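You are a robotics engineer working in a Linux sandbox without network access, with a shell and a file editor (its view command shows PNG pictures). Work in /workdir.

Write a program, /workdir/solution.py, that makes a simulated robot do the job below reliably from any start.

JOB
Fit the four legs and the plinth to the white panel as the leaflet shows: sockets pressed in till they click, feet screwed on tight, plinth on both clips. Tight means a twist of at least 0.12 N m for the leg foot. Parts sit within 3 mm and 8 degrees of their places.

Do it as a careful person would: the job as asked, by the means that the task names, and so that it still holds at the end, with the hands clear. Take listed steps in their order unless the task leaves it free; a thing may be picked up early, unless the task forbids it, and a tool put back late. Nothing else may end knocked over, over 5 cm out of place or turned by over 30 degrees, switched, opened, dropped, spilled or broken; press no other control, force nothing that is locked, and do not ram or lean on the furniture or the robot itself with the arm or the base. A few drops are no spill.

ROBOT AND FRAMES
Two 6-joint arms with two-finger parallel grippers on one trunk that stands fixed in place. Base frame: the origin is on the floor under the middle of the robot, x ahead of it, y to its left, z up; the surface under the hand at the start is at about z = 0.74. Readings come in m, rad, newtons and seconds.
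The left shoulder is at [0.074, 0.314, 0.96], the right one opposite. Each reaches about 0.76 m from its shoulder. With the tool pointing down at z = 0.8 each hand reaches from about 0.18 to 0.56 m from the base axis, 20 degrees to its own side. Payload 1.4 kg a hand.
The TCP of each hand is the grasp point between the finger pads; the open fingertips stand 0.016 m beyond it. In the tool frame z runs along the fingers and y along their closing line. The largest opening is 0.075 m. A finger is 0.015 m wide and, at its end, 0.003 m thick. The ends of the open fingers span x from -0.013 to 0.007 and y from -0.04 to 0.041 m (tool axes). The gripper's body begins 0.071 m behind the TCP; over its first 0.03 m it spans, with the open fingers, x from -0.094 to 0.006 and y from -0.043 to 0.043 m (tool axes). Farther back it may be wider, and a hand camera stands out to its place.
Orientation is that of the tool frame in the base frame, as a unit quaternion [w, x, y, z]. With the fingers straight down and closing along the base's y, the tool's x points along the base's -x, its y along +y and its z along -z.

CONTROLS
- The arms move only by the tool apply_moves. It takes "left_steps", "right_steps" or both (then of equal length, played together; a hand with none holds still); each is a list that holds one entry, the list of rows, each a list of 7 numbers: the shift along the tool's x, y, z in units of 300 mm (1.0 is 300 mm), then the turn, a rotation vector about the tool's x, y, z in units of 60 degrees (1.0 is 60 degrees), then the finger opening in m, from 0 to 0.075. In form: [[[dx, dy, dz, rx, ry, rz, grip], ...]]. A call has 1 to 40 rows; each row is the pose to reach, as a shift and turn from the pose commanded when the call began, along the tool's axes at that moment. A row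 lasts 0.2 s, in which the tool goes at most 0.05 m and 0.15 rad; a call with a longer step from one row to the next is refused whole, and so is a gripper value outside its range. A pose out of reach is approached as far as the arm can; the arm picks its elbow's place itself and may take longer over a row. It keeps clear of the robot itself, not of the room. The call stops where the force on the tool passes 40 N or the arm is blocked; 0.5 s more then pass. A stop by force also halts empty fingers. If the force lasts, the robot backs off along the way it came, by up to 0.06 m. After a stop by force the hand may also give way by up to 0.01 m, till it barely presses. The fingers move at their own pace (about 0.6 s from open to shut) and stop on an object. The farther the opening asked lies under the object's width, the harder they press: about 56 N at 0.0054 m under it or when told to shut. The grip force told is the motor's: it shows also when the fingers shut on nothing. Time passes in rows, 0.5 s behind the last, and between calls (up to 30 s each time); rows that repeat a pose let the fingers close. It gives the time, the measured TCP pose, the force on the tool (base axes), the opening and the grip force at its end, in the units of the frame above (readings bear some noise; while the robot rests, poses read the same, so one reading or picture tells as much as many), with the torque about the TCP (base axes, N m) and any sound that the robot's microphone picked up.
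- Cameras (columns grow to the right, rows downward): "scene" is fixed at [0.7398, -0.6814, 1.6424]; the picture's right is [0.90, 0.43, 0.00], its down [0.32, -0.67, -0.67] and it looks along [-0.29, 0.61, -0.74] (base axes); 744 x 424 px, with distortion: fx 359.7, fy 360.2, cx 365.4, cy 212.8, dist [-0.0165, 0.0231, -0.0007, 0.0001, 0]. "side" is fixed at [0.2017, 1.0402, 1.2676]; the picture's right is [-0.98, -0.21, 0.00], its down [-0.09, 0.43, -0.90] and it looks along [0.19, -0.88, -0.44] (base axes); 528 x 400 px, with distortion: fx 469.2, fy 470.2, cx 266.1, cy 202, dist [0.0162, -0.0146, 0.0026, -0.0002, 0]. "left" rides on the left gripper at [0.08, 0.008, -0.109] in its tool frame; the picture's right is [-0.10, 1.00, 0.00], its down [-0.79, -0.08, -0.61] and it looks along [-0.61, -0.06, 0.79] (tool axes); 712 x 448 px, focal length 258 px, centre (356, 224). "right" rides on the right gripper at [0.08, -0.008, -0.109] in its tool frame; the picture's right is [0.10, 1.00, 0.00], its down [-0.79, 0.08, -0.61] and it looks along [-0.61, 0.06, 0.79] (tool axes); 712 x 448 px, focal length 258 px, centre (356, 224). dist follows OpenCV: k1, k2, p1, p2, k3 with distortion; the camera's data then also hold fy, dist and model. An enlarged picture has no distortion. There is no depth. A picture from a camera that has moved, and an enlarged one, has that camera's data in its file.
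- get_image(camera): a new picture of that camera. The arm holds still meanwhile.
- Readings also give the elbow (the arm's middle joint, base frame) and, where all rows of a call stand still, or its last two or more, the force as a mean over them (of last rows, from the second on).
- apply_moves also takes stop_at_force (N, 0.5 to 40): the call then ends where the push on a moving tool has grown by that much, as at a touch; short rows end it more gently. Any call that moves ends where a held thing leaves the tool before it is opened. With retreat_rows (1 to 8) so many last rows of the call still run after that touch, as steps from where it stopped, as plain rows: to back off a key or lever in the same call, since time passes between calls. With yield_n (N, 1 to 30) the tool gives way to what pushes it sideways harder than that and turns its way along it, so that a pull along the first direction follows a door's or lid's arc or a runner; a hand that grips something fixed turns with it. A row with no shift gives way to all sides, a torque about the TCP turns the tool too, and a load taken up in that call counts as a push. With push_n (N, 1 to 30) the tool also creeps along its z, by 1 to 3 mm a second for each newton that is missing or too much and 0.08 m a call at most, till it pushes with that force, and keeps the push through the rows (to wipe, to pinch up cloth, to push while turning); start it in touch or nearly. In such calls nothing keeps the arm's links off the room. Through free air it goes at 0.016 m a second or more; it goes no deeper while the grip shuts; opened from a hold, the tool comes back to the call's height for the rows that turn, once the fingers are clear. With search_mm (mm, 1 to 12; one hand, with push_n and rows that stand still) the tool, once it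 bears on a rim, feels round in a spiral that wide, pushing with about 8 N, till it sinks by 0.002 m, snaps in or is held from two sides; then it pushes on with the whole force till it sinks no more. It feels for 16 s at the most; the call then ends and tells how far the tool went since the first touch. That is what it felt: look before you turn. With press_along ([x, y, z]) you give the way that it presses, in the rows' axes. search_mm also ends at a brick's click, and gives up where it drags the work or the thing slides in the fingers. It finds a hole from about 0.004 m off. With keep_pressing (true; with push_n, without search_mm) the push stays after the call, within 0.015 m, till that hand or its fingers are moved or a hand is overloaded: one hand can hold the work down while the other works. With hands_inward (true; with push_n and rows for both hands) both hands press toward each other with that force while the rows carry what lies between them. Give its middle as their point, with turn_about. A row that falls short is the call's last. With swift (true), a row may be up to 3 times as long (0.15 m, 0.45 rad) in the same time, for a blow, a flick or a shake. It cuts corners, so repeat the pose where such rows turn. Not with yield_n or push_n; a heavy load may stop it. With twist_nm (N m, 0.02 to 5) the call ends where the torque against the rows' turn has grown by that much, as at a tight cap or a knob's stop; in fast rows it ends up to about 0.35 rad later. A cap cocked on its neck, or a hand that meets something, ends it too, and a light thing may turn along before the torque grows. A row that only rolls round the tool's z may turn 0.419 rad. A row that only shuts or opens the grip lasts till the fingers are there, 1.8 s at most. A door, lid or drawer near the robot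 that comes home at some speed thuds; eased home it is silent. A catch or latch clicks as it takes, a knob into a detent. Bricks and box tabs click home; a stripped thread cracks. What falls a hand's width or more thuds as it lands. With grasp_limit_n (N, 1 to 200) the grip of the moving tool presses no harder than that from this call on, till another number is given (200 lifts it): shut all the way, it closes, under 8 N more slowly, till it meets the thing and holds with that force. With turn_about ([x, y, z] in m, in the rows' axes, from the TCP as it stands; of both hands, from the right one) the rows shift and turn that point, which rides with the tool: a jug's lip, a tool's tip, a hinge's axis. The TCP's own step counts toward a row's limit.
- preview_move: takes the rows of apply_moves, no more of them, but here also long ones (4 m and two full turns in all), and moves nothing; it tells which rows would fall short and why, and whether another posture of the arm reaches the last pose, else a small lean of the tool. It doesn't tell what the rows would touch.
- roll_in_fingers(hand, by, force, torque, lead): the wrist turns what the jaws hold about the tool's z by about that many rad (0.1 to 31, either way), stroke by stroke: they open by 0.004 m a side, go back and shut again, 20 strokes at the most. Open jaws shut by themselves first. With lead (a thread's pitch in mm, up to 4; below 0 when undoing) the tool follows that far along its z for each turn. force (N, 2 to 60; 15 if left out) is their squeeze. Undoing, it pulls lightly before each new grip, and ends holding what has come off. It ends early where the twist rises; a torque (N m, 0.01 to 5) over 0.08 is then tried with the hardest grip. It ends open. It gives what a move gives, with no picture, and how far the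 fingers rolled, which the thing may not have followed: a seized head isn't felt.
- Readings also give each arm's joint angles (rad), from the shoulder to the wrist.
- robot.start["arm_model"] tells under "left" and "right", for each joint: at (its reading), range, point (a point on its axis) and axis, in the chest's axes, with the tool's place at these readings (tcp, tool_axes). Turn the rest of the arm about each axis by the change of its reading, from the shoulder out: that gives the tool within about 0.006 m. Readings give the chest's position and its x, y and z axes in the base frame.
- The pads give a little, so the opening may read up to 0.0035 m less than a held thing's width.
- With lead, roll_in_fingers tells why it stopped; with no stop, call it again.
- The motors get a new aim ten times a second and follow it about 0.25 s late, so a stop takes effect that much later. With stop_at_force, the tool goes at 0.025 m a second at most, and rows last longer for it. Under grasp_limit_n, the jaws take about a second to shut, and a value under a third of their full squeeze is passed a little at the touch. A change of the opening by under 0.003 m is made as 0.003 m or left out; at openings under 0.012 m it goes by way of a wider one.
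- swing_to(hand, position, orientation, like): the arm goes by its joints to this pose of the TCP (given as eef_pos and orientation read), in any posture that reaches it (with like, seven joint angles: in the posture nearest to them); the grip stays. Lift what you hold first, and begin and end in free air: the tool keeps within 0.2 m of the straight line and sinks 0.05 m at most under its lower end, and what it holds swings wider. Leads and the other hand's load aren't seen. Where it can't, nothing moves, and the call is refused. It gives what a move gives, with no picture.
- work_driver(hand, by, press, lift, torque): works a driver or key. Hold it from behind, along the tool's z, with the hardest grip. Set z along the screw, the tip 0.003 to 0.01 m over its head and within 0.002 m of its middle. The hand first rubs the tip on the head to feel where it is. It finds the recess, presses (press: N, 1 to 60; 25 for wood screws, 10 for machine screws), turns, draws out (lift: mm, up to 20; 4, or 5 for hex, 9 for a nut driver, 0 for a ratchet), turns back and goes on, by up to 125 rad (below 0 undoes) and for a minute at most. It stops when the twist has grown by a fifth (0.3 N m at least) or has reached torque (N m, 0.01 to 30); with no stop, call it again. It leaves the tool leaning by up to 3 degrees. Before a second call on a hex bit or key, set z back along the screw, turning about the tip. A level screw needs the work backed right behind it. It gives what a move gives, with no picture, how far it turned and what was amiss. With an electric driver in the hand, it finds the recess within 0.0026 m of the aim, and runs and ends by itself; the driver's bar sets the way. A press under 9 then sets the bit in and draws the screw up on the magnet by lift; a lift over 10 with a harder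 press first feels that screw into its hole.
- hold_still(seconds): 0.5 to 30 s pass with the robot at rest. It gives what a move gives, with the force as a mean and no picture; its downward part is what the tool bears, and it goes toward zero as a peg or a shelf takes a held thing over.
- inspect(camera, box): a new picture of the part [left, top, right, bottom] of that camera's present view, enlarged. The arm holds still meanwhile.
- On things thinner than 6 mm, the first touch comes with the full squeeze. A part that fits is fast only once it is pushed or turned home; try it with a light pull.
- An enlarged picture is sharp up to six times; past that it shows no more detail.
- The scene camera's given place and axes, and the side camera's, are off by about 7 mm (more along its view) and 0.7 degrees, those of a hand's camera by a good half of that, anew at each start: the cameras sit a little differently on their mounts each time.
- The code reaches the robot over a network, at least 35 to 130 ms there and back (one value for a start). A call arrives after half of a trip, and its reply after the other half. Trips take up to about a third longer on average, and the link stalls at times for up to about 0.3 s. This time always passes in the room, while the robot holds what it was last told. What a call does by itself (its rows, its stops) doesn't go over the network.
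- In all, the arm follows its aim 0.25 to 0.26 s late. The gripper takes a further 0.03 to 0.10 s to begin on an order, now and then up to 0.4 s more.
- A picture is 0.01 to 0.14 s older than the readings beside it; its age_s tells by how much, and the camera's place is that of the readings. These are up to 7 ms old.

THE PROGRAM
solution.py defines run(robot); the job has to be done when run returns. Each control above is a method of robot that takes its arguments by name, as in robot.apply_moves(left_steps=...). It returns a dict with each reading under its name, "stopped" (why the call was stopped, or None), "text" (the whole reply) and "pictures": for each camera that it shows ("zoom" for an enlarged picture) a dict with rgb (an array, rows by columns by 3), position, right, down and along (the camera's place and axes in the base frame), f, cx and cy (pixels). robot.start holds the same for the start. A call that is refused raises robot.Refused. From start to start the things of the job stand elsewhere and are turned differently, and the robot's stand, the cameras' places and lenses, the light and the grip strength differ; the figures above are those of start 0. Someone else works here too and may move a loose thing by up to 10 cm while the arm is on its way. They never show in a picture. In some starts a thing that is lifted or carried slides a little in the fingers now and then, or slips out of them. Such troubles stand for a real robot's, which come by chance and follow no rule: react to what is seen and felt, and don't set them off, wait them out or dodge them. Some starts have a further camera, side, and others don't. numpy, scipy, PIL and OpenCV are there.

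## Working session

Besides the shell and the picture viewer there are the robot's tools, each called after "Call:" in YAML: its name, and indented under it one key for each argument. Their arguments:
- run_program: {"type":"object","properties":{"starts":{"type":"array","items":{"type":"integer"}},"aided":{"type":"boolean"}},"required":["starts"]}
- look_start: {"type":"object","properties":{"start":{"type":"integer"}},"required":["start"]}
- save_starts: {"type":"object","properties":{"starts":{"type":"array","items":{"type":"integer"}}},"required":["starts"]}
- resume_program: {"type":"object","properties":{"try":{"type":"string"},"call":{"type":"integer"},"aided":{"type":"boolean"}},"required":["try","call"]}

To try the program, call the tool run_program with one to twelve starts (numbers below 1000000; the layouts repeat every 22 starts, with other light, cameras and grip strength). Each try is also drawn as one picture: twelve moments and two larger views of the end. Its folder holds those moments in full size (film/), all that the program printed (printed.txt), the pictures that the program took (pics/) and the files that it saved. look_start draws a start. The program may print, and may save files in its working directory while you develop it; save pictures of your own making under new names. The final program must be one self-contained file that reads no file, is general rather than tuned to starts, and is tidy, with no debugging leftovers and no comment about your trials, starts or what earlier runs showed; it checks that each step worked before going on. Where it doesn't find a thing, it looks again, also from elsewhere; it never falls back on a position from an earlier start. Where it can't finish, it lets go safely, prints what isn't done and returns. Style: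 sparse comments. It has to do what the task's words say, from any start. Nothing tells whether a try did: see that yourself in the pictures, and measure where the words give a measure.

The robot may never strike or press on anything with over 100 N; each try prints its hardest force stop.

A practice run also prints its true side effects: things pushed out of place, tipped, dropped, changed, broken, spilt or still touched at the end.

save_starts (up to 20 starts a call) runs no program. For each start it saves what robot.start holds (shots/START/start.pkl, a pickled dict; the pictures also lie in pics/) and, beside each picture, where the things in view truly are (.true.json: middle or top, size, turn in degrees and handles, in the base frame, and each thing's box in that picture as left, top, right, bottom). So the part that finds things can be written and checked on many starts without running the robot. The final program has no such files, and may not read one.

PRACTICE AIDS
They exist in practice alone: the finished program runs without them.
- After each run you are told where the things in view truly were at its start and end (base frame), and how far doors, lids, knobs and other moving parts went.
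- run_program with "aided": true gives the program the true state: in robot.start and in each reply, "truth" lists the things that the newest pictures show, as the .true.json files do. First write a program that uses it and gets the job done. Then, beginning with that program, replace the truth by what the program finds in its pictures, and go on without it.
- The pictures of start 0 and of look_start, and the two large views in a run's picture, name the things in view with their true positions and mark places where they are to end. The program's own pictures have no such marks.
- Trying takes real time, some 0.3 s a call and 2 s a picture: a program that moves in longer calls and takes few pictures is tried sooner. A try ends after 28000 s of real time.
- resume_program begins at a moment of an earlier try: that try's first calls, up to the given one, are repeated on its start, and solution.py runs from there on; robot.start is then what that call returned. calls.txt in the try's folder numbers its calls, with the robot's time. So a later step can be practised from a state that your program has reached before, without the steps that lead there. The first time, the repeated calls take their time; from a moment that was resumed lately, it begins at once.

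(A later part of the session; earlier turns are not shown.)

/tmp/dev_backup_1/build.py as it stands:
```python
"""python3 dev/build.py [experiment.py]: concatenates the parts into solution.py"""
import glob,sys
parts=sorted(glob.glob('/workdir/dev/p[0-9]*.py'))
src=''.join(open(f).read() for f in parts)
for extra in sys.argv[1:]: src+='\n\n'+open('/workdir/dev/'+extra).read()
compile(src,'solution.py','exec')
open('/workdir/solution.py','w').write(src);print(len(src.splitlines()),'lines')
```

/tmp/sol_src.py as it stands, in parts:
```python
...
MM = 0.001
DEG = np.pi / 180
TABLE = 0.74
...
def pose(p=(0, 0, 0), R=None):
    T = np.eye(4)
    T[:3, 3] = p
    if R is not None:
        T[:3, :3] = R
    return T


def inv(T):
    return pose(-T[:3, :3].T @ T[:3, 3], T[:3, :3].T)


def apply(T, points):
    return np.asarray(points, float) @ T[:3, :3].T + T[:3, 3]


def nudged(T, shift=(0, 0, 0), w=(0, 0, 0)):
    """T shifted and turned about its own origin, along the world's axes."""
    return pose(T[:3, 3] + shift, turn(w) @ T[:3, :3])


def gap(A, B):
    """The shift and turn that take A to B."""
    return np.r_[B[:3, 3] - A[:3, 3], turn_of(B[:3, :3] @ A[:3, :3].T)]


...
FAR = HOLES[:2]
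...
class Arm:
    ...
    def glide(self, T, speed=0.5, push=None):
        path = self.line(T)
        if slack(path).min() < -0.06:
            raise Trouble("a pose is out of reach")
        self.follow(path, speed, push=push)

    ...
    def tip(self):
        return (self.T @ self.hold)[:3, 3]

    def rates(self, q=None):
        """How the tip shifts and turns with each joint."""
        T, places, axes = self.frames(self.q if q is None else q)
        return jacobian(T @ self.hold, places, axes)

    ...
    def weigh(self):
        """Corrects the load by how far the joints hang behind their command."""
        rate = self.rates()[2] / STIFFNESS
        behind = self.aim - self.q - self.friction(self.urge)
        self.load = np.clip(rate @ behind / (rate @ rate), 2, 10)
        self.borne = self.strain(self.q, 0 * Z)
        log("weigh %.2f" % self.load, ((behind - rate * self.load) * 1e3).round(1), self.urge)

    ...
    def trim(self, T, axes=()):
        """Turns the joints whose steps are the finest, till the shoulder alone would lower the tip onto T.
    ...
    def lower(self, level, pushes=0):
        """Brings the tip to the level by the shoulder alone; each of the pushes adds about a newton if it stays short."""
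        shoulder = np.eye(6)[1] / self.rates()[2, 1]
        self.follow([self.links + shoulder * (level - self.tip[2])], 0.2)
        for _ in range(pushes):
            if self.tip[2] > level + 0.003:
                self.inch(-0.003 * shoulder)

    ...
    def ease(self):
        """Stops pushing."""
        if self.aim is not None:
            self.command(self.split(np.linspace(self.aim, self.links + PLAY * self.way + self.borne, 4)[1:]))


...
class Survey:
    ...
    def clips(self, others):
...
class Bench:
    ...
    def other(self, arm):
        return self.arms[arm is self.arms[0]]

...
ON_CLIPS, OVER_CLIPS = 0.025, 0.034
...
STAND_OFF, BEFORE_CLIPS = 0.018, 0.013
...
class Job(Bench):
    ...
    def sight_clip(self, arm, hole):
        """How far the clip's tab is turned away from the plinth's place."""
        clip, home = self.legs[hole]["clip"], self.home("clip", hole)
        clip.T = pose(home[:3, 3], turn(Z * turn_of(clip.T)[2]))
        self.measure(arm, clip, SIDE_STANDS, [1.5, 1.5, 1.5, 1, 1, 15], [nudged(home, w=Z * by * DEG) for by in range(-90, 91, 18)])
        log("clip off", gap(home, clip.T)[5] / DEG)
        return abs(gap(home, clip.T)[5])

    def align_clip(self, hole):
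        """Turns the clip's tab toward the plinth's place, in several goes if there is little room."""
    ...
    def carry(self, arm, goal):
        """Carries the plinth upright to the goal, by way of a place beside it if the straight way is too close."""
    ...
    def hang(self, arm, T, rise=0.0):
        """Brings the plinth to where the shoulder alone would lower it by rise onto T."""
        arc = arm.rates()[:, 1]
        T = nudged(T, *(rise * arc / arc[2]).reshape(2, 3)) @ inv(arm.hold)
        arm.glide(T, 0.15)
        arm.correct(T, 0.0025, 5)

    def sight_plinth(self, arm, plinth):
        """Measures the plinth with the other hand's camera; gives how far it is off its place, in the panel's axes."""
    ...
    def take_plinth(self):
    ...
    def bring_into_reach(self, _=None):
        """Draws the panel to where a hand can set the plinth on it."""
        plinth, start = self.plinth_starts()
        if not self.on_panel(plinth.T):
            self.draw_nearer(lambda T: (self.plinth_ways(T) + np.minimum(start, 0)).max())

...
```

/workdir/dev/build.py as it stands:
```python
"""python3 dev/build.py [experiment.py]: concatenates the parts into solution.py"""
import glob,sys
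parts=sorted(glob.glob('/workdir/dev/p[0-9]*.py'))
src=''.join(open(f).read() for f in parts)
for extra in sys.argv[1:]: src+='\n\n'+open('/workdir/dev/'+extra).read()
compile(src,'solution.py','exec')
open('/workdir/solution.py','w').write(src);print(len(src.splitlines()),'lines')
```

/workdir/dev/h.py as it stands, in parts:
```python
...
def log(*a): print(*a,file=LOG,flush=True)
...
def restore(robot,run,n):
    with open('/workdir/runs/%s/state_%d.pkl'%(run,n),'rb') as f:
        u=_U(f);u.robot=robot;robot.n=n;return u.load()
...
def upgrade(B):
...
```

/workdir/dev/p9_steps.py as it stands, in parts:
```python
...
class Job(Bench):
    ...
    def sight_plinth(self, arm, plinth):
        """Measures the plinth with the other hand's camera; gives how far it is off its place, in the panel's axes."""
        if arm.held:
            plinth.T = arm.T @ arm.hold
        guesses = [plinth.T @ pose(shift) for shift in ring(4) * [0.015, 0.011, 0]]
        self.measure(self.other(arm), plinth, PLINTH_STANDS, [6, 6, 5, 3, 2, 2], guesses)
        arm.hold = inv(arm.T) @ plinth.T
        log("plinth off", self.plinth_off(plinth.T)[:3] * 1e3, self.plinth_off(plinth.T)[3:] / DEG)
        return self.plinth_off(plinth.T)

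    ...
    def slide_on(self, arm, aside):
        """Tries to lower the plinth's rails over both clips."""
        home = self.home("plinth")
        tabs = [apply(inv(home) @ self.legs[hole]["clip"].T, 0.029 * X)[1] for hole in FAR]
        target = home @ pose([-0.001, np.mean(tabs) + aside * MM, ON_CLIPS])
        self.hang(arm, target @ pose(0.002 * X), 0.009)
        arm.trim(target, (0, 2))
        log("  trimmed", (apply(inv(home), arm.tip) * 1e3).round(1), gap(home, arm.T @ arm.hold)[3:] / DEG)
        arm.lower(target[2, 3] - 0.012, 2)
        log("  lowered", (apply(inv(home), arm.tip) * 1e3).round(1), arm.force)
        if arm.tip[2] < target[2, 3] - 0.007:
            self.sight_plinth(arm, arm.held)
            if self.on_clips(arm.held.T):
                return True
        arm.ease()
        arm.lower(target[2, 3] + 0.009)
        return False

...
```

```bash
cd /workdir; sed -n '/fit_plinth/,$p' runs/063_start22/log.txt | grep "^trim\|trimmed\|lowered" | cut -c1-110 | sed -E 's/(\.[0-9])[0-9]+/\1/g' | head -60; for r in runs/062_start2[4789] runs/062_start30 runs/06[01]*; do echo $r; sed -n '/fit_plinth/,$p' $r/log.txt | grep "lowered\|plinth off" | sed -E 's/(\.[0-9])[0-9]+/\1/g; s/\] \[.*/]/; s/ +/ /g' | tr '\n' ' ' | sed 's/plinth off/\n  off/g; s/lowered//g'; echo; done
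```

```text
trim [-3.2 -0.1  0.      0.0 -0.0] -10.9
trim [0.8 0.4 0.     0.2 0.2] -14.4
trim [-1.1 -0.7  0.     -0.2 -0.2 ] -16.5
trim [ 0.7 -1.5  0.     -0.4   0.0] -17.0
trim [1.9 1.6 0.     0.2 0.2 ] -15.8
trim [-2.3  0.3  0.      0.0  0.0] -16.6
trim [ 2.6  0.6  0.      0.3 -0.3] -16.7
  trimmed [ 5.4  5.4 44.1] [ 1.1 -1.6 -0.0]
  lowered [ 1.6  3.5 19.8] [ 2.6 -0.2  0.5]
trim [-1.3  0.5  0.     -0.0  0.0] -7.7
trim [2.7 1.8 0.     0.3 0.0] -9.2
trim [-0.4 -0.0  0.     -0.0  0.0] -11.3
  trimmed [ 2.   3.6 36.4] [ 0.5 -1.1  0.0]
  lowered [-0.8  2.  20. ] [-8.7 -4.5 -2.9]
trim [-5.3 -1.9  0.     -0.6  0.2] -10.9
trim [2.2 1.5 0.     0.4  0.2] -8.8
trim [-1.0 -1.2  0.     -0.3 -0.1] -10.2
trim [-0.0 -0.8  0.     -0.0 -0.3] -9.8
trim [2.1 1.0 0.     0.2 0.0] -9.3
trim [-1.3  0.7  0.     -0.0   0.3] -10.0
trim [0.8 0.7 0.     0.1 0.4] -9.7
  trimmed [ 6.1  2.4 36. ] [ 0.9 -1.4 -0.1]
  lowered [ 2.7 -0.3 19. ] [-7.2 -3.7 -3.5]
trim [-0.9  0.1  0.      0.0 -0.1] -6.2
trim [ 1.9  1.4  0.      0.8  -0.1] -15.9
trim [-3.8 -1.7  0.     -0.1  0.2] -19.5
trim [ 0.4   1.1  0.     -0.1 -0.1] -18.8
trim [-3.1 -0.9  0.     -0.3 -0.0] -19.2
trim [1.3 0.3   0.     0.0 0.3] -17.4
trim [1.3 0.0 0.     0.0 0.2] -17.3
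  trimmed [ 2.8  4.8 42.6] [ 0.8  -1.0  0.2]
  lowered [ 3.3  4.7 24.3] [2.5 0.3 1.3]
trim [ 0.8  1.1  0.      0.2 -0.3] -9.6
trim [-1.1 -0.5  0.     -0.3  0.2] -10.5
trim [ 1.1  1.8  0.      0.3 -0.2] -9.5
trim [ 0.0  -2.3  0.     -0.0 -0.0] -11.7
trim [ 0.5 -1.5  0.      0.0 -0.1] -11.3
trim [0.5 1.2 0.     0.2 0.2] -10.9
trim [-0.2  0.7  0.     -0.5 -0.3] -12.0
  trimmed [ 2.4  2.2 36.6] [ 0.5 -1.0 -0.2]
  lowered [ 2.5  3.7 24.4] [-8.5 -4.9 -2.6]
trim [-0.9 -0.3  0.      0.0 -0.1] -8.4
trim [-0.4 -1.0  0.     -0.0 -0.2] -11.3
trim [ 0.8  0.0  0.      0.2 -0.1] -13.6
trim [-2.4 -2.7  0.     -0.8  0.4 ] -15.8
trim [-0.9 -0.2 -0.     -0.3 -0.1 ] -14.6
trim [0.3 1.6 0.     0.3 0.1] -13.3
trim [-0.0 -0.5  0.      0.0 -0.0] -13.8
  trimmed [ 2.1  5.7 38.9] [ 0.7 -0.6  0.0]
  lowered [ 1.5  7.2 24.6] [ 1.3 -0.3  3.5]
trim [-4.8 -2.5  0.     -0.2 -0.1] -8.5
trim [0.2 0.9  0.     0.1 0.1] -4.8
trim [-1.6  0.0   0.     -0.2  0.5] -5.7
trim [0.9 1.1 0.     0.0 0.0] -5.4
trim [ 0.8  0.1  0.      0.0 -0.2] -5.0
trim [ 0.9 -0.2  0.      0.0 -0.0] -5.3
trim [ 0.9 -0.2  0.      0.0 -0.0] -5.3
  trimmed [ 1.8  3.8 30.8] [ 0.6 -0.5 -0.1]
  lowered [ 1.9  5.2 23.4] [-7.5 -3.9 -2.5]
trim [-1.4 -0.1  0.     -0.0  0.4] -6.6
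runs/062_start24

  off [17.6 5.5 35.7]   [ 1.3 2.9 21.5]   [-3.2 -3.1 12.3] 
  off [-1.7 -2.9 12.3]   [ 0.5 -0.1 -0.8] 
  off [-0.2 -0.7 0.5] 
runs/062_start27

  off [16.2 -1.5 32.3]   [-3.6 -1.5 12.5] 
  off [-2.4 -2.8 10.7]   [0.7 3.9 0.7] 
  off [-0.5 2.5 2.1 ] 
  off [ 2.7 -0.9 13.4]   [0.8 0.9 3.6] 
  off [ 0.5 -1.1 1.5 ] 
runs/062_start28

  off [18.7 -0.9 35.2]   [-0.2 1. 19.9]   [-0.2 2.9 19.8]   [-2.4 -3.2 12.4] 
  off [-1.8 -1.2 15.5]   [-0.4 0.3 0.8] 
  off [-1.4 -0.8 1.5] 
runs/062_start29

  off [18.6 2.9 41.8 ]   [-1.5 -2.3 15.8] 
  off [-1.7 -3.0 14.9]   [-0.6 -0.2 0.6] 
  off [-0.6 -1.7 1.1] 
runs/062_start30

  off [21.9 -5.1 32.7 ]   [-0.1 2.5 23.4]   [-2.3 -1.8 13.5] 
  off [-2.1 -1.7 13.2]   [-0.4 1.4 0.4] 
  off [-0.5 -0.1 1.0] 
runs/060_start31

  off [15.1 1.7 32.3]   [ 1.2 -0.4 24.9]   [ 1.1 2. 25.1]   [ 0.2 2. 25. ] 
  off [ 16.9 -10.5 30.6]   [ 1.4 2.4 21.3]   [ 1.9 -1.9 20.7]   [ 2. 3. 21.6] 
  off [16.3 -2.0 35.3]   [ 1. 4. 23.1]   [ 0.5 2.9 22.8]   [ 1.3 -3.8 22.6]   [-3.4 0.7 0.6] 
  off [21.1 0.0 37.4]   [-3.1 0. 8.5] 
  off [-2.5 -0.4 9.2]   [-0.5 0.6 0.9] 
  off [-1.7 -0.2 1.5] 
runs/061_start39

  off [19.5 -0.6 38.6]   [-2.8 -0.7 12.1] 
  off [-1.9 -0.7 11.3]   [1.1 2.4 0.6] 
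  off [0.4 1.4 1.9] 
```

```bash
cd /workdir/dev; cat > e17.py <<'EOF'
def attempt(self,arm,x,aside=0):
    home = self.home("plinth")
    tabs = [apply(inv(home) @ self.legs[hole]["clip"].T, 0.029 * X)[1] for hole in FAR]
    target = home @ pose([x*MM, np.mean(tabs) + aside * MM, ON_CLIPS])
    self.hang(arm, target @ pose(0.002 * X), 0.009)
    arm.trim(target, (0, 2))
    arc=arm.rates()[:3,1];at=arm.tip+arc/arc[2]*(target[2,3]-arm.tip[2])
    pre=apply(inv(home),at)*1e3;ang=gap(home,arm.T@arm.hold)[3:]/DEG
    arm.lower(target[2, 3] - 0.012, 2)
    end=apply(inv(home),arm.tip)*1e3
    log('EXP x',x,'tabs',(np.array(tabs)*1e3).round(1),'pred',pre[:2].round(1),'ang',ang.round(1),'end',end.round(1),'roll %.1f'%(gap(home,arm.T@arm.hold)[3]/DEG))
    if 15<end[2]<21.5 or end[2]<=15 and self.count%3==0:
        log('EXP   seen',(self.sight_plinth(arm,arm.held)*np.repeat([1e3,1/DEG],3)).round(1))
    arm.ease()
    arm.lower(target[2, 3] + 0.009)
def run2(robot):
    B=upgrade(restore(robot,'062_start22',1375)[0])
    B.bring_into_reach()
    for hole in FAR: B.align_clip(hole)
    arm=B.take_plinth()
    T, hover = arm.T, B.home("plinth") @ pose([STAND_OFF, 0, OVER_CLIPS])
    level = max(arm.tip[2] + 0.03, TABLE + 0.065) - arm.tip[2]
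    for rise in (0.75 * level, level):
        arm.glide(nudged(T, rise * Z), 0.15);arm.weigh()
    B.carry(arm, hover);arm.weigh()
    for i in range(24):
        B.count=i//3
        B.hang(arm,hover)
        offs=[B.sight_clip(B.other(arm),hole)/DEG for hole in FAR]
        B.sight_plinth(arm,arm.held)
        attempt(B,arm,(-3,-1,-5)[i%3])
EOF
python3 build.py h.py e17.py
```

```text
2738 lines
```

Call:
resume_program:
  try: "062_start22"
  call: 1375

```text
start 22: the program ran to its end; ended at 3557 s after 1155 calls; force stops 0; side effects: lg plinth is still touched; picture: runs/064_start22/film.png
truly, at the start (base frame, m): leg tube middle [0.327, 0.551, 0.803], turned -177.0 degrees; leg tube middle [0.63, 0.395, 0.803], turned -165.0 degrees; leg tube middle [0.38, 0.546, 0.803], turned -6.0 degrees; leg tube middle [0.587, 0.25, 0.803], turned 83.0 degrees; plinth clip middle [0.436, 0.48, 0.748], turned 169.0 degrees; plinth clip middle [0.649, 0.501, 0.748], turned -98.0 degrees; plinth board middle [0.483, -0.346, 0.82], turned 176.0 degrees; leg socket middle [0.319, 0.438, 0.76], turned 172.0 degrees; leg socket middle [0.294, 0.271, 0.761], turned 79.0 degrees; leg socket middle [0.495, 0.362, 0.761], turned -69.0 degrees; leg socket middle [0.516, 0.272, 0.76], turned -19.0 degrees; leg foot middle [0.316, -0.186, 0.762], turned -17.0 degrees; leg foot middle [0.62, -0.17, 0.762], turned 180.0 degrees; leg foot middle [0.462, -0.459, 0.762], turned 180.0 degrees; leg foot middle [0.486, -0.242, 0.768], turned -88.0 degrees; plinth rest middle [0.483, -0.35, 0.757], turned -94.0 degrees
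truly, at the end (base frame, m): leg tube middle [0.34, 0.165, 0.825], turned 22.0 degrees; leg tube middle [0.472, -0.053, 0.825], turned 37.0 degrees; leg tube middle [0.313, -0.032, 0.826], turned -170.0 degrees; leg tube middle [0.498, 0.145, 0.825], turned -14.0 degrees; plinth clip middle [0.478, -0.054, 0.796], turned -98.0 degrees; plinth clip middle [0.504, 0.144, 0.796], turned -98.0 degrees; plinth board middle [0.525, 0.041, 0.857], turned -98.0 degrees; leg socket middle [0.499, 0.145, 0.767], turned 8.0 degrees; leg socket middle [0.34, 0.166, 0.768], turned -20.0 degrees; leg socket middle [0.473, -0.054, 0.767], turned -124.0 degrees; leg socket middle [0.314, -0.033, 0.769], turned 100.0 degrees; leg foot middle [0.498, 0.145, 0.886], turned -66.0 degrees; leg foot middle [0.34, 0.165, 0.886], turned 137.0 degrees; leg foot middle [0.472, -0.053, 0.886], turned 130.0 degrees; leg foot middle [0.313, -0.032, 0.887], turned -147.0 degrees; end unit floor middle [0.421, 0.054, 0.749], turned -98.0 degrees
```

```bash
cd /workdir; grep "^EXP" runs/064_start22/log.txt | sed -E 's/ +/ /g' | cut -c1-150; grep -c '!!!!!' runs/064_start22/log.txt; tail -3 runs/064_start22/log.txt | cut -c1-200
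```

```text
EXP x -3 tabs [-100.8 99.2] pred [-2.6 -0.9] ang [ 0.3 -1. -0. ] end [-0.3 1.8 23.7] roll 0.2
EXP x -1 tabs [-100.6 99.8] pred [-2.2 -2. ] ang [0.5 0.4 0. ] end [-4.6 -3.2 8. ] roll 0.0
EXP seen [-1.8 -4.8 6.7 -1.1 2.3 -0.4]
EXP x -5 tabs [-100.1 99.4] pred [-3.9 -0. ] ang [ 0.3 -0.8 0.1] end [-3.1 0.7 13.2] roll -0.3
EXP seen [-1.9 0.2 13.1 -0.8 0.8 -0.3]
EXP x -3 tabs [-98.7 101.4] pred [-2.1 1.1] ang [ 0.4 -0.5 -0.1] end [-3.5 0.2 13. ] roll -0.3
EXP x -1 tabs [-100.4 100. ] pred [-0.8 0. ] ang [ 0.4 -0.1 -0.1] end [-1.5 -1.2 13.7] roll -0.2
EXP x -5 tabs [-99.5 100. ] pred [-4.3 0.1] ang [ 0.4 -0.7 0. ] end [-3.5 0.4 16.5] roll -0.2
EXP seen [-2.1 -1.8 15.3 -0.5 1. -0.3]
EXP x -3 tabs [-100.6 100.1] pred [-2.4 -0.5] ang [ 0.3 -0.4 -0.1] end [-2. 0.3 14.8] roll -0.1
EXP x -1 tabs [-100.3 99.9] pred [-1.5 1.9] ang [ 0.6 -0.7 0.4] end [-1.6 4.7 22.8] roll 0.5
EXP x -5 tabs [-100.9 100. ] pred [-4.3 -0.6] ang [ 0.2 -0.7 0. ] end [-2.6 -1.4 13.9] roll -0.9
EXP x -3 tabs [-101.1 99.5] pred [-3.7 -0.7] ang [ 0.5 -0.8 0. ] end [-2.7 -1.9 16. ] roll -0.6
EXP seen [-0.9 -1.4 19. -0.3 0. -0.6]
EXP x -1 tabs [-100.8 100.2] pred [-1.9 -0.5] ang [ 0.6 -0.4 -0. ] end [-2.4 0.6 16. ] roll -0.2
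EXP seen [-1.7 0.4 17.1 -0.2 1.3 -0.4]
EXP x -5 tabs [-99.9 100.6] pred [-3.9 0.4] ang [ 0.4 -0.7 0. ] end [-2.8 0.1 15.9] roll -0.4
EXP seen [-1.5 -1.2 14.6 -0.4 0.1 -0.4]
EXP x -3 tabs [-100.6 100.6] pred [-2.4 -1.3] ang [ 0.3 -1. -0. ] end [-0.9 0.2 14.4] roll -0.2
EXP x -1 tabs [-100. 100.8] pred [-0.9 -0.1] ang [ 0.3 -0.1 -0.1] end [-1.3 -1. 11.3] roll -0.4
EXP x -5 tabs [-100.3 100.3] pred [-4.5 -0.2] ang [ 0.4 -0.4 -0.1] end [-4.6 -0.4 13.5] roll -0.2
EXP x -3 tabs [-100.7 99.9] pred [-3.1 0.5] ang [ 0.5 -0.9 0.1] end [-2.2 -2.7 10.3] roll -0.9
EXP x -1 tabs [-100.6 100.1] pred [-1.4 -0.9] ang [ 0.2 -0.3 0. ] end [-1. -0.9 15.5] roll -0.3
EXP seen [-1.8 -1.8 14.5 -0.3 0.7 -0.3]
EXP x -5 tabs [-100.1 100.6] pred [-4.7 -0. ] ang [ 0.4 -0.5 0. ] end [-3.7 0.3 16.3] roll -0.2
EXP seen [-1.8 -0.5 17.6 -0.3 0.3 -0.4]
EXP x -3 tabs [-100.5 100.2] pred [-3. -0.] ang [ 0.4 -0.3 -0.1] end [-3. 0. 13.3] roll -0.3
EXP seen [-1.5 -1. 14.1 -0.6 0.8 0.2]
EXP x -1 tabs [-99.7 100.7] pred [-2.3 0.5] ang [ 0.5 -0.3 -0. ] end [ 1.3 3.9 24. ] roll 0.7
EXP x -5 tabs [-100.6 100.3] pred [-3.7 0.1] ang [ 0.5 -0.8 0.1] end [-3.6 -0.6 14.5] roll -0.2
EXP seen [-2. -2.2 14.2 -0.4 0.5 -0.3]
EXP x -3 tabs [-100.1 100.3] pred [-2.3 -0.1] ang [ 0.4 -0.5 -0.1] end [-1.5 0.6 14.4] roll -0.1
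EXP x -1 tabs [-100.2 100.9] pred [-0.6 0.9] ang [ 0.4 -0.6 -0.1] end [ 0.8 3.9 23.6] roll 0.4
EXP x -5 tabs [-100.1 100. ] pred [-4.6 -0.4] ang [ 0.3 -0.6 0. ] end [-5.4 -0.3 15.2] roll -0.2
EXP seen [-1.7 -1.8 19.7 0.2 -0. -0.2]
0
  [v203]
plinth off [-1.7085 -1.7707 19.6942] [ 0.1898 -0.0158 -0.2251]
EXP   seen [-1.7 -1.8 19.7  0.2 -0.  -0.2]
```

```bash
cd /workdir/dev; python3 - <<'EOF'
def sub(f,a,b,n=1):
    s=open(f).read();assert s.count(a)==n,(f,a,s.count(a));open(f,'w').write(s.replace(a,b))
sub('p9_steps.py','''        """Tries to lower the plinth's rails over both clips."""''','''        """Tries to lower the plinth's rails over both clips, with its back lying against their heads."""''')
sub('p9_steps.py','''target = home @ pose([-0.001, np.mean(tabs)''','''target = home @ pose([-0.0045, np.mean(tabs)''')
sub('p9_steps.py','''        if arm.tip[2] < target[2, 3] - 0.007:
            self.sight_plinth(arm, arm.held)
''','''        if arm.tip[2] < target[2, 3] - 0.007:
            arm.lower(target[2, 3] - 0.016)
            self.sight_plinth(arm, arm.held)
''')
EOF
python3 build.py h.py
```

```text
2706 lines
```

Call:
run_program:
  starts: [32,33,34,35,38,41]

```text
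start 32: the program ran to its end; ended at 2257 s after 1357 calls; force stops 0; side effects: none; picture: runs/065_start32/film.png
truly, at the start (base frame, m): leg tube middle [0.326, 0.492, 0.803], turned 89.0 degrees; leg tube middle [0.427, 0.391, 0.803], turned -5.0 degrees; leg tube middle [0.496, 0.467, 0.803], turned 165.0 degrees; leg tube middle [0.644, 0.233, 0.803], turned 125.0 degrees; plinth clip middle [0.582, 0.435, 0.748], turned 50.0 degrees; plinth clip middle [0.535, 0.213, 0.748], turned 102.0 degrees; plinth board middle [0.486, -0.448, 0.82], turned -177.0 degrees; leg socket middle [0.599, 0.349, 0.76], turned -68.0 degrees; leg socket middle [0.405, 0.522, 0.76], turned 175.0 degrees; leg socket middle [0.302, 0.36, 0.76], turned 30.0 degrees; leg socket middle [0.436, 0.233, 0.767], turned -80.0 degrees; leg foot middle [0.629, -0.213, 0.762], turned 78.0 degrees; leg foot middle [0.329, -0.207, 0.762], turned -37.0 degrees; leg foot middle [0.701, -0.315, 0.762], turned 12.0 degrees; leg foot middle [0.666, -0.109, 0.762], turned 150.0 degrees; plinth rest middle [0.486, -0.452, 0.757], turned -87.0 degrees
truly, at the end (base frame, m): leg tube middle [0.315, -0.097, 0.825], turned -75.0 degrees; leg tube middle [0.506, 0.073, 0.825], turned -140.0 degrees; leg tube middle [0.472, -0.123, 0.825], turned 11.0 degrees; leg tube middle [0.348, 0.1, 0.825], turned 14.0 degrees; plinth clip middle [0.512, 0.072, 0.796], turned -99.0 degrees; plinth clip middle [0.48, -0.125, 0.796], turned -100.0 degrees; plinth board middle [0.529, -0.03, 0.83], turned -99.0 degrees; leg socket middle [0.473, -0.124, 0.767], turned -125.0 degrees; leg socket middle [0.315, -0.097, 0.767], turned 67.0 degrees; leg socket middle [0.348, 0.1,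 0.767], turned 32.0 degrees; leg socket middle [0.506, 0.074, 0.767], turned -103.0 degrees; leg foot middle [0.472, -0.123, 0.886], turned 9.0 degrees; leg foot middle [0.506, 0.073, 0.886], turned -108.0 degrees; leg foot middle [0.348, 0.1, 0.886], turned -27.0 degrees; leg foot middle [0.315, -0.097, 0.886], turned 75.0 degrees; plinth rest middle [0.486, -0.453, 0.757], turned -87.0 degrees
All steps are done.

start 33: the program ran to its end; ended at 3225 s after 2140 calls; force stops 0; side effects: none; picture: runs/065_start33/film.png
truly, at the start (base frame, m): leg tube middle [0.321, 0.497, 0.803], turned 113.0 degrees; leg tube middle [0.426, 0.529, 0.803], turned 22.0 degrees; leg tube middle [0.496, 0.455, 0.803], turned -108.0 degrees; leg tube middle [0.5, 0.543, 0.803], turned 109.0 degrees; plinth clip middle [0.627, 0.538, 0.748], turned -78.0 degrees; plinth clip middle [0.602, 0.323, 0.748], turned -90.0 degrees; plinth board middle [0.496, -0.395, 0.82], turned -177.0 degrees; leg socket middle [0.309, 0.419, 0.76], turned -173.0 degrees; leg socket middle [0.31, 0.283, 0.761], turned -74.0 degrees; leg socket middle [0.628, 0.404, 0.76], turned 170.0 degrees; leg socket middle [0.518, 0.275, 0.76], turned -70.0 degrees; leg foot middle [0.682, -0.125, 0.762], turned 4.0 degrees; leg foot middle [0.337, -0.166, 0.762], turned 55.0 degrees; leg foot middle [0.52, -0.167, 0.768], turned -90.0 degrees; leg foot middle [0.335, -0.301, 0.762], turned -166.0 degrees; plinth rest middle [0.497, -0.399, 0.757], turned -87.0 degrees
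truly, at the end (base frame, m): leg tube middle [0.513, 0.139, 0.825], turned 78.0 degrees; leg tube middle [0.48, -0.058, 0.825], turned -143.0 degrees; leg tube middle [0.322, -0.032, 0.825], turned 84.0 degrees; leg tube middle [0.354, 0.165, 0.825], turned -30.0 degrees; plinth clip middle [0.507, 0.142, 0.796], turned 63.0 degrees; plinth clip middle [0.487, -0.059, 0.796], turned -100.0 degrees; plinth board middle [0.496, -0.395, 0.82], turned -177.0 degrees; leg socket middle [0.322, -0.032, 0.768], turned -126.0 degrees; leg socket middle [0.354, 0.165, 0.767], turned -96.0 degrees; leg socket middle [0.48, -0.058, 0.767], turned 108.0 degrees; leg socket middle [0.512, 0.139, 0.768], turned -96.0 degrees; leg foot middle [0.354, 0.165, 0.886], turned -54.0 degrees; leg foot middle [0.48, -0.058, 0.886], turned -56.0 degrees; leg foot middle [0.321, -0.031, 0.886], turned -148.0 degrees; leg foot middle [0.513, 0.139, 0.886], turned 146.0 degrees; socket block middle [0.409, 0.325, 0.749], turned -90.0 degrees
fit plinth: the fingers missed the clip
fit plinth: the fingers missed the clip
fit plinth: the fingers missed the clip
fit plinth: the fingers missed the clip
fit plinth: the fingers missed the clip
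fit plinth: the fingers missed the clip
fit plinth: the fingers missed the clip
fit plinth: the fingers missed the clip
fit plinth: the fingers missed the clip
Not done: fit plinth

start 34: the program ran to its end; ended at 2408 s after 1470 calls; force stops 0; side effects: none; picture: runs/065_start34/film.png
truly, at the start (base frame, m): leg tube middle [0.566, 0.473, 0.803], turned -6.0 degrees; leg tube middle [0.541, 0.35, 0.803], turned -29.0 degrees; leg tube middle [0.501, 0.412, 0.803], turned 178.0 degrees; leg tube middle [0.59, 0.174, 0.803], turned -109.0 degrees; plinth clip middle [0.462, 0.501, 0.748], turned 64.0 degrees; plinth clip middle [0.66, -0.011, 0.748], turned 90.0 degrees; plinth board middle [0.434, -0.375, 0.82], turned 176.0 degrees; leg socket middle [0.291, 0.361, 0.767], turned -95.0 degrees; leg socket middle [0.382, 0.547, 0.76], turned -92.0 degrees; leg socket middle [0.361, 0.457, 0.76], turned 75.0 degrees; leg socket middle [0.48, 0.264, 0.76], turned -120.0 degrees; leg foot middle [0.371, -0.171, 0.768], turned -90.0 degrees; leg foot middle [0.371, -0.259, 0.768], turned -90.0 degrees; leg foot middle [0.282, -0.27, 0.762], turned -152.0 degrees; leg foot middle [0.639, -0.182, 0.762], turned 50.0 degrees; socket block middle [0.331, 0.313, 0.749], turned -95.0 degrees
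truly, at the end (base frame, m): leg tube middle [0.269, -0.04, 0.825], turned -169.0 degrees; leg tube middle [0.454, 0.137, 0.825], turned -141.0 degrees; leg tube middle [0.429, -0.061, 0.825], turned 37.0 degrees; leg tube middle [0.296, 0.158, 0.825], turned 142.0 degrees; plinth clip middle [0.435, -0.062, 0.796], turned -100.0 degrees; plinth clip middle [0.461, 0.136, 0.796], turned -99.0 degrees; plinth board middle [0.481, 0.033, 0.83], turned -97.0 degrees; leg socket middle [0.454, 0.137, 0.767], turned -163.0 degrees; leg socket middle [0.27, -0.04, 0.768], turned 167.0 degrees; leg socket middle [0.428, -0.061, 0.767], turned -4.0 degrees; leg socket middle [0.296, 0.158, 0.767], turned -159.0 degrees; leg foot middle [0.429, -0.061, 0.886], turned -175.0 degrees; leg foot middle [0.269, -0.04, 0.886], turned -137.0 degrees; leg foot middle [0.454, 0.137, 0.886], turned 169.0 degrees; leg foot middle [0.296, 0.158, 0.886], turned 4.0 degrees; socket block middle [0.331, 0.312, 0.749], turned -95.0 degrees
fit plinth: the fingers missed the clip
All steps are done.

start 35: the program ran to its end; ended at 2116 s after 1328 calls; force stops 0; side effects: none; picture: runs/065_start35/film.png
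truly, at the start (base frame, m): leg tube middle [0.286, 0.438, 0.803], turned -1.0 degrees; leg tube middle [0.563, 0.267, 0.803], turned -160.0 degrees; leg tube middle [0.681, 0.435, 0.803], turned -176.0 degrees; leg tube middle [0.562, 0.456, 0.803], turned -83.0 degrees; plinth clip middle [0.502, 0.344, 0.748], turned 112.0 degrees; plinth clip middle [0.483, 0.255, 0.748], turned 179.0 degrees; plinth board middle [0.439, -0.395, 0.82], turned -162.0 degrees; leg socket middle [0.258, 0.359, 0.761], turned -81.0 degrees; leg socket middle [0.306, 0.276, 0.767], turned -90.0 degrees; leg socket middle [0.432, 0.605, 0.76], turned -60.0 degrees; leg socket middle [0.412, 0.489, 0.76], turned 106.0 degrees; leg foot middle [0.31, -0.148, 0.762], turned 179.0 degrees; leg foot middle [0.295, -0.253, 0.762], turned 28.0 degrees; leg foot middle [0.471, -0.199, 0.768], turned -91.0 degrees; leg foot middle [0.557, -0.155, 0.762], turned -90.0 degrees; plinth rest middle [0.44, -0.399, 0.757], turned -72.0 degrees
truly, at the end (base frame, m): leg tube middle [0.454, 0.145, 0.825], turned -147.0 degrees; leg tube middle [0.267, -0.03, 0.825], turned 48.0 degrees; leg tube middle [0.296, 0.168, 0.825], turned 34.0 degrees; leg tube middle [0.425, -0.053, 0.825], turned 128.0 degrees; plinth clip middle [0.431, -0.053, 0.796], turned -97.0 degrees; plinth clip middle [0.46, 0.144, 0.796], turned -97.0 degrees; plinth board middle [0.478, 0.04, 0.83], turned -98.0 degrees; leg socket middle [0.296, 0.168, 0.767], turned -48.0 degrees; leg socket middle [0.455, 0.145, 0.767], turned -109.0 degrees; leg socket middle [0.426, -0.053, 0.767], turned -150.0 degrees; leg socket middle [0.267, -0.03, 0.768], turned 6.0 degrees; leg foot middle [0.454, 0.145, 0.886], turned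 131.0 degrees; leg foot middle [0.296, 0.168, 0.886], turned -17.0 degrees; leg foot middle [0.267, -0.03, 0.886], turned -161.0 degrees; leg foot middle [0.425, -0.053, 0.886], turned -170.0 degrees; socket block middle [0.35, 0.319, 0.749], turned -90.0 degrees
All steps are done.

start 38: the program ran to its end; ended at 2214 s after 1313 calls; force stops 0; side effects: none; picture: runs/065_start38/film.png
truly, at the start (base frame, m): leg tube middle [0.582, 0.261, 0.803], turned 27.0 degrees; leg tube middle [0.589, 0.452, 0.803], turned -88.0 degrees; leg tube middle [0.566, 0.528, 0.803], turned -40.0 degrees; leg tube middle [0.375, 0.538, 0.803], turned -135.0 degrees; plinth clip middle [0.477, 0.367, 0.748], turned -94.0 degrees; plinth clip middle [0.289, 0.556, 0.748], turned 61.0 degrees; plinth board middle [0.46, -0.351, 0.82], turned 173.0 degrees; leg socket middle [0.306, 0.364, 0.767], turned -90.0 degrees; leg socket middle [0.561, 0.363, 0.76], turned 152.0 degrees; leg socket middle [0.447, 0.45, 0.76], turned -72.0 degrees; leg socket middle [0.244, 0.276, 0.76], turned -13.0 degrees; leg foot middle [0.614, -0.009, 0.762], turned 128.0 degrees; leg foot middle [0.269, -0.189, 0.762], turned 76.0 degrees; leg foot middle [0.373, -0.455, 0.762], turned 111.0 degrees; leg foot middle [0.6, -0.215, 0.762], turned 154.0 degrees; plinth rest middle [0.459, -0.355, 0.757], turned -97.0 degrees
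truly, at the end (base frame, m): leg tube middle [0.456, 0.142, 0.825], turned -70.0 degrees; leg tube middle [0.271, -0.034, 0.825], turned 121.0 degrees; leg tube middle [0.298, 0.164, 0.825], turned 157.0 degrees; leg tube middle [0.429, -0.056, 0.825], turned 59.0 degrees; plinth clip middle [0.435, -0.057, 0.796], turned -98.0 degrees; plinth clip middle [0.463, 0.141, 0.796], turned -98.0 degrees; plinth board middle [0.482, 0.037, 0.83], turned -98.0 degrees; leg socket middle [0.271, -0.034, 0.768], turned -178.0 degrees; leg socket middle [0.429, -0.056, 0.767], turned 102.0 degrees; leg socket middle [0.456, 0.142, 0.767], turned -122.0 degrees; leg socket middle [0.298, 0.164, 0.767], turned 27.0 degrees; leg foot middle [0.298, 0.164, 0.886], turned 55.0 degrees; leg foot middle [0.456, 0.142, 0.886], turned 50.0 degrees; leg foot middle [0.271, -0.034, 0.886], turned 97.0 degrees; leg foot middle [0.429, -0.056, 0.886], turned 87.0 degrees; socket block middle [0.35, 0.321, 0.749], turned -90.0 degrees
All steps are done.

start 41: the program ran to its end; ended at 2674 s after 1687 calls; force stops 0; side effects: none; picture: runs/065_start41/film.png
truly, at the start (base frame, m): leg tube middle [0.474, 0.419, 0.803], turned 120.0 degrees; leg tube middle [0.407, 0.299, 0.803], turned -144.0 degrees; leg tube middle [0.554, 0.359, 0.803], turned -108.0 degrees; leg tube middle [0.531, 0.222, 0.803], turned 96.0 degrees; plinth clip middle [0.624, 0.13, 0.748], turned 164.0 degrees; plinth clip middle [0.538, 0.118, 0.748], turned -176.0 degrees; plinth board middle [0.482, -0.495, 0.82], turned 175.0 degrees; leg socket middle [0.295, 0.195, 0.76], turned -140.0 degrees; leg socket middle [0.353, 0.402, 0.76], turned 30.0 degrees; leg socket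 middle [0.678, 0.285, 0.76], turned 72.0 degrees; leg socket middle [0.444, 0.126, 0.767], turned -90.0 degrees; leg foot middle [0.621, -0.384, 0.762], turned -92.0 degrees; leg foot middle [0.364, -0.641, 0.762], turned 139.0 degrees; leg foot middle [0.504, -0.31, 0.768], turned -88.0 degrees; leg foot middle [0.33, -0.41, 0.762], turned -83.0 degrees; foot block middle [0.461, -0.356, 0.752], turned -88.0 degrees
truly, at the end (base frame, m): leg tube middle [0.496, -0.004, 0.825], turned -25.0 degrees; leg tube middle [0.303, -0.172, 0.825], turned 53.0 degrees; leg tube middle [0.339, 0.024, 0.825], turned 111.0 degrees; leg tube middle [0.461, -0.201, 0.825], turned -19.0 degrees; plinth clip middle [0.503, -0.004, 0.796], turned -100.0 degrees; plinth clip middle [0.468, -0.202, 0.796], turned -100.0 degrees; plinth board middle [0.519, -0.11, 0.83], turned -100.0 degrees; leg socket middle [0.338, 0.024, 0.768], turned -168.0 degrees; leg socket middle [0.496, -0.004, 0.767], turned -29.0 degrees; leg socket middle [0.303, -0.173, 0.768], turned 10.0 degrees; leg socket middle [0.461, -0.201, 0.767], turned -139.0 degrees; leg foot middle [0.496, -0.004, 0.886], turned -154.0 degrees; leg foot middle [0.461, -0.201, 0.886], turned 120.0 degrees; leg foot middle [0.339, 0.024, 0.886], turned -139.0 degrees; leg foot middle [0.302, -0.172, 0.886], turned -159.0 degrees; plinth rest middle [0.482, -0.499, 0.757], turned -95.0 degrees
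fit plinth: a part slipped out of the fingers
All steps are done.
```

```bash
cd /workdir; dev/LL 065_start33 150 | sed -n '/##### bring_into/,$p' | sed -E 's/(\.[0-9]{2})[0-9]+/\1/g; s/ +/ /g' | head -90
```

```text
##### bring_into_reach None t1825 t1816
draw -inf -> 1.92 left (-95, -100) [-0.05 0.02 0. ] [-0.03 0.00 0. 0. 0. -0.14]
sight leg 0.77 116 [ 0.2 0.3 -1.1 0.8 7. -0. ]
grasp miss [-0.1 0.4 0.5 -3. -2.8 1.5] open 0.06
 width 0.03 0.03
 drawn 2.5 [-39.85 15.15 0.62] [ 7.6 -3.8 -1.6]
 drawn 3.3 [-39.96 15.19 0.75] [ 7.8 -4.2 -3. ]
 drawn 4.1 [-46.93 20.44 0.16] [-2.9 2. -0.8]
route 0.00 0.01 10
panel 1.00 464 [ 0.9 -0.5 0.1 -0.7 0.3 4.9]
##### check_leg (65, -100) t1865 t1816
measure leg 0.71 458 [-0. 0.2 -1.8 -2.5 7.4 -0.2] first 0.71 459
leg off (65, -100) [ 0.8 0.5 -1.8] [-0.1 0.4]
##### check_leg (65, 100) t1874 t1884
measure leg 0.74 464 [-0.4 0.2 -0.7 5.4 2.6 0.1] first 0.74 465
leg off (65, 100) [-0.1 -0.5 -0.7] [0.3 0.2]
##### check_leg (-95, -100) t1900 t1890
measure leg 0.83 619 [ -0.2 0. -0.1 -10.6 -3.7 0. ] first 0.83 619
leg off (-95, -100) [-0.6 1.2 -0.2] [-0.6 -0.2]
##### check_leg (-95, 100) t1906 t1915
measure leg 0.76 560 [-0.3 -0.2 -0.5 1.1 4.2 -0.1] first 0.74 547
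leg off (-95, 100) [ 0.2 -0.3 -0.5] [0.1 0.2]
##### fit_plinth None t1932 t1921
measure clip 0.86 160 [ 0.5 0.4 -1. 6.2 6.3 -27.5] first 0.86 158
clip off -1.19
measure clip 0.85 115 [ -0.3 -0.3 -0.4 0.4 0.6 -1254.1] first 0.65 121
clip off -72.00
regrip left 30 of 72 0.62
relook clip 0.00 0 [0. 0. 0. 0. 0. 0.]
grasp miss [-0.5 0.6 0.1 1.6 0.3 -1.1] open 0.07
 width 0.05 0.04
!!!!! the fingers missed the clip
panel 0.93 577 [ 0.5 -1.2 0.3 -3.9 1.3 -4.1]
leaflet 0.90
stock [] [ 0.48 -0.39 0.82]
##### fit_plinth None t2020 t2057
measure clip 0.88 163 [ 0.6 0.5 -1. 5.7 6.7 0.5] first 0.88 163
clip off -1.16
measure clip 0.85 123 [ -0. -0.3 -0.3 0.1 1.1 156.7] first 0.83 122
clip off -63.02
regrip left 20 of 63 1.01
route -0.00 0.01 10
relook clip 0.83 54 [-1.6 1.1 -0.5 -1.8 0.6 0.6]
grasp miss [ 0.1 0.7 -0.3 3.3 -3.4 -4.6] open 0.07
 width 0.04 0.04
!!!!! the fingers missed the clip
panel 0.90 563 [ 0.8 -0.4 0.1 -0.7 -2.2 -0.9]
leaflet 0.91
stock [] [ 0.49 -0.39 0.82]
##### fit_plinth None t2165 t2200
measure clip 0.83 155 [ 0.5 0.5 -1. 7.2 6.9 -0.2] first 0.83 155
clip off -1.17
measure clip 0.86 147 [ -0.2 -1.1 -0.2 1.6 0.7 -18.1] first 0.86 147
clip off -64.02
regrip left 20 of 64 0.34
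relook clip 0.00 0 [0. 0. 0. 0. 0. 0.]
grasp miss [ 0.8 -0.6 1.8 -0.5 -1.6 1.7] open 0.07
 width 0.03 0.04
measure clip 0.82 114 [ 0.8 -0.2 -0.4 0.3 0.9 -374.6] first 0.76 111
clip off -65.49
regrip left 20 of 65 0.17
relook clip 0.00 0 [0. 0. 0. 0. 0. 0.]
grasp miss [ 0.2 -0.8 0.2 1.3 -0.5 2.7] open 0.07
 width 0.05 0.04
!!!!! the fingers missed the clip
panel 0.96 608 [ 1.4 -1.3 0.2 -1.8 -1.2 -11.1]
leaflet 0.90
stock [] [ 0.49 -0.39 0.82]
##### fit_plinth None t2342 t2379
measure clip 0.87 159 [ 0.6 0.6 -0.9 6.8 6.5 -1.1] first 0.87 159
clip off -1.23
measure clip 0.86 138 [ 1. -0.3 -0.1 1.1 4. -113.6] first 0.86 138
clip off -71.99
regrip left 12 of 72 -0.31
relook clip 0.00 0 [0. 0. 0. 0. 0. 0.]
grasp miss [-0.7 -0.9 0.9 -2.3 3. -4.8] open 0.07
 width 0.04 0.04
measure clip 0.84 113 [ -0. -0.1 -0.4 -1. 1. -209.5] first 0.84 110
clip off -72.00
regrip left 12 of 72 -0.13
relook clip 0.00 0 [0. 0. 0. 0. 0. 0.]
grasp miss [-0.5 -0.2 0.9 1.5 2. 2.7] open 0.07
 width 0.05 0.04
!!!!! the fingers missed the clip
panel 0.93 596 [ 0.9 -0.3 0.3 -3.6 1.8 -5.8]
leaflet 0.91
stock [] [ 0.48 -0.39 0.82]
##### fit_plinth None t2520 t2556
measure clip 0.88 160 [ 0.6 0.7 -1.1 6.8 6. 0.1] first 0.88 160
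clip off -1.23
```

```bash
cd /workdir; dev/LL 065_start34 150 | sed -n '/##### fit_plinth/,$p' | sed -E 's/(\.[0-9]{2})[0-9]+/\1/g; s/ +/ /g' | head -50; echo; for s in 32 33 34 35 38 41; do grep "^leg off" runs/065_start$s/log.txt | sed -E 's/leg off \([^)]*\)//; s/\] \[.*/]/; s/ +/ /g' | tr '\n' ' '; echo; done
```

```text
##### fit_plinth None t1916 t1906
measure clip 0.80 152 [ -0. 0.8 -0.8 3.7 4.5 -38.8] first 0.80 152
clip off -0.37
measure clip 0.80 116 [ 0.2 -0.4 -0.8 4.2 6. -920.7] first 0.58 107
clip off -52.51
regrip left 20 of 53 1.32
route -0.00 0.01 10
relook clip 0.74 45 [-1.5 -1.2 -0.1 -2.9 -0.5 1.1]
grasp miss [-1.1 0.9 -1.9 4.7 10.2 1.9] open 0.07
 width 0.03 0.04
route 0.00 0.01 10
measure clip 0.83 144 [ -0.8 -0.2 -0.1 2.7 2.7 -689.2] first 0.85 150
clip off -72.00
regrip left 45 of 72 0.53
relook clip 0.00 0 [0. 0. 0. 0. 0. 0.]
grasp miss [ 1.9 0.1 0.8 1.1 -3.3 -2.1] open 0.07
 width 0.05 0.04
!!!!! the fingers missed the clip
panel 0.82 522 [-0.6 -0.1 0.4 1.8 0.9 6.3]
leaflet 0.92
stock [] [ 0.44 -0.37 0.82 ]
##### fit_plinth None t2045 t2083
measure clip 0.82 153 [-0.1 0.9 -0.9 2.4 4. -0.5] first 0.82 153
clip off -0.39
measure clip 0.83 138 [ -1.1 -0. -0.7 11. 0.7 678.9] first 0.81 122
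clip off -33.10
regrip left 30 of 33 0.74
relook clip 0.00 0 [0. 0. 0. 0. 0. 0.]
grasp miss [-0.5 -0.6 0.2 2.2 2.9 -9.6] open 0.07
 width 0.05 0.05
measure clip 0.85 164 [ 0.4 -0.8 -0.8 3.2 8.6 10.6] first 0.85 164
clip off -2.49
regrip left 2 of 2 1.48
regrip left 2 of 2 1.48
route 0.00 0.01 10
relook clip 0.51 22 [-2.2 -0.3 -0.2 -1.2 -0.7 -3.9]
grasp miss [0.6 0.9 0.2 4.8 0.3 4.2] open 0.07
 width 0.05 0.05
route -0.00 0.01 10
measure clip 0.83 156 [-0. -1.6 -0.7 4.1 5.2 32.5] first 0.83 156
clip off 1.86
plinth grasp right 3 2.69 2.32
relook plinth 0.98 135 [-0.5 0.4 -0.2 5.3 10.9 5.9]
grasp miss [-1.2 -0.1 -1.2 4.3 5. 1.7] open 0.04
 width 0.01 0.01
weigh 5.21 [ -0.9 -7.7 4.1 -1.3 -15.7 7.1] [ 1. -1. -1. 1. 1. -1.]
weigh 4.75 [ -2.9 -6.5 -0.2 0.5 -12.6 0.6] [ 1. -1. -1. 1. 1. 1.]
carry 0.01
weigh 6.03 [ -0.2 -14.4 -1.3 7.5 -5.5 6.3] [ 1. -1. 1. -1. -1. -1.]
measure plinth 0.77 661 [-0.3 -2.4 4.6 25.3 -2.8 10.2] first 0.77 656

 [ 1.1 0.4 -1.3]  [ 0.1 -1. -1.8]  [-2.5 0.6 0.6]  [ 0.5 0.1 -0.2]  [ 0.6 -0.4 -0.8] 
 [ 0.8 0.5 -1.8]  [-0.1 -0.5 -0.7]  [-0.6 1.2 -0.2]  [ 0.2 -0.3 -0.5] 
 [ 0.1 0.6 -0.2]  [ 0.3 -0.8 -1.5]  [-0.7 -0.2 0.3]  [ 0.5 -0.3 -0.7] 
 [ 0.8 0.6 -1.6]  [ 0.3 -0.8 -1.3]  [-0.1 0.6 -0.8]  [ 0.2 -0.2 -1.1] 
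 [ 0.9 0.6 -1. ]  [ 0.2 -0.6 -1.2]  [ 0.4 0.1 -0.6]  [ 0.8 -0.5 -0. ] 
 [ 0.6 0.5 -1. ]  [-0.2 -0.4 -0.8]  [-0.4 0.3 -0.1]  [ 0.6 -0.5 -0.6] 
```

```bash
cd /workdir; for s in 33 34; do dev/L 065_start$s | sed -n '/##### fit_plinth/,$p' | grep -B2 "^clip off" | grep -v "^--\|^measure" | tr '\n' ' ' | sed -E 's/(\.[0-9])[0-9]+/\1/g; s/ +/ /g' | cut -c1-500; echo; done; dev/LL 065_start33 150 | sed -n '/##### fit_clip/,/##### fit_foot/p' | grep "clip off\|#####"; dev/LL 065_start33 150 | sed -n '/##### tighten (65, 100)/,/##### tighten (-95/p' | head -14
```

```text
 [v108] [v109] clip off -1.1 [v110] [v111] clip off -72.0 [v114] [v115] clip off -1.1 [v116] [v117] clip off -63.0 [v120] [v121] clip off -1.1 [v122] [v123] clip off -64.0 [v125] [v126] clip off -65.4 [v129] [v130] clip off -1.2 [v131] [v132] clip off -71.9 [v134] [v135] clip off -72.0 [v138] [v139] clip off -1.2 [v140] [v141] clip off -64.9 [v144] [v145] clip off -1.2 [v146] [v147] clip off -65.1 [v150] [v151] clip off -1.1 [v152] [v153] clip off -72.0 [v156] [v157] clip off -1.1 [v158] [v159] 

 [v112] [v113] clip off -0.3 [v114] [v115] clip off -52.5 [v117] [v118] clip off -72.0 [v121] [v122] clip off -0.3 [v123] [v124] clip off -33.1 [v126] [v127] clip off -2.4 [v129] [v130] clip off 1.8 [v141] [v142] clip off -1.3 [v143] [v144] clip off -0.8 [v152] [v153] clip off -2.5 [v154] [v155] clip off -1.1 

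##### fit_clip (65, -100) t463 t124
clip off 0.3826136372520945
##### fit_clip (65, 100) t509 t517
clip off -0.14565796409534046
##### fit_foot (65, -100) t574 t524
##### tighten (65, 100) t1635 t1644
tightening 2.11 ('left', 'holder tilt 54', 'turner tilt 64')
sight leg 0.86 145 [-1.4  0.6 -1.3 -2.6  2.   0. ]
grasp miss [ 1.2  0.7  1.4  7.1 -5.4 -3.7] open 0.066
  width 0.0328 0.034
sight leg 0.64 92 [ 2.1  1.  -1.6  3.4  3.8 -0. ]
grasp miss [ 1.6 -1.8  0.2 -0.8  2.7 -8.2] open 0.075
  #1056 t1668 apply_moves {'grasp_limit_n': 12} 
  width 0.0511 0.051
  twist -0.04 0.15 12 14.1 [-0.6  0.2 -2.4]
  twist 0.34 0.57 12 14.5 [-0.8  0.6 -2.3]
  twist 0.27 0.35 12 7.1 [-1.2  0.7 -2.1]
  #1066 t1687 apply_moves {'grasp_limit_n': 200} 
##### tighten (-95, -100) t1706 t1696
```

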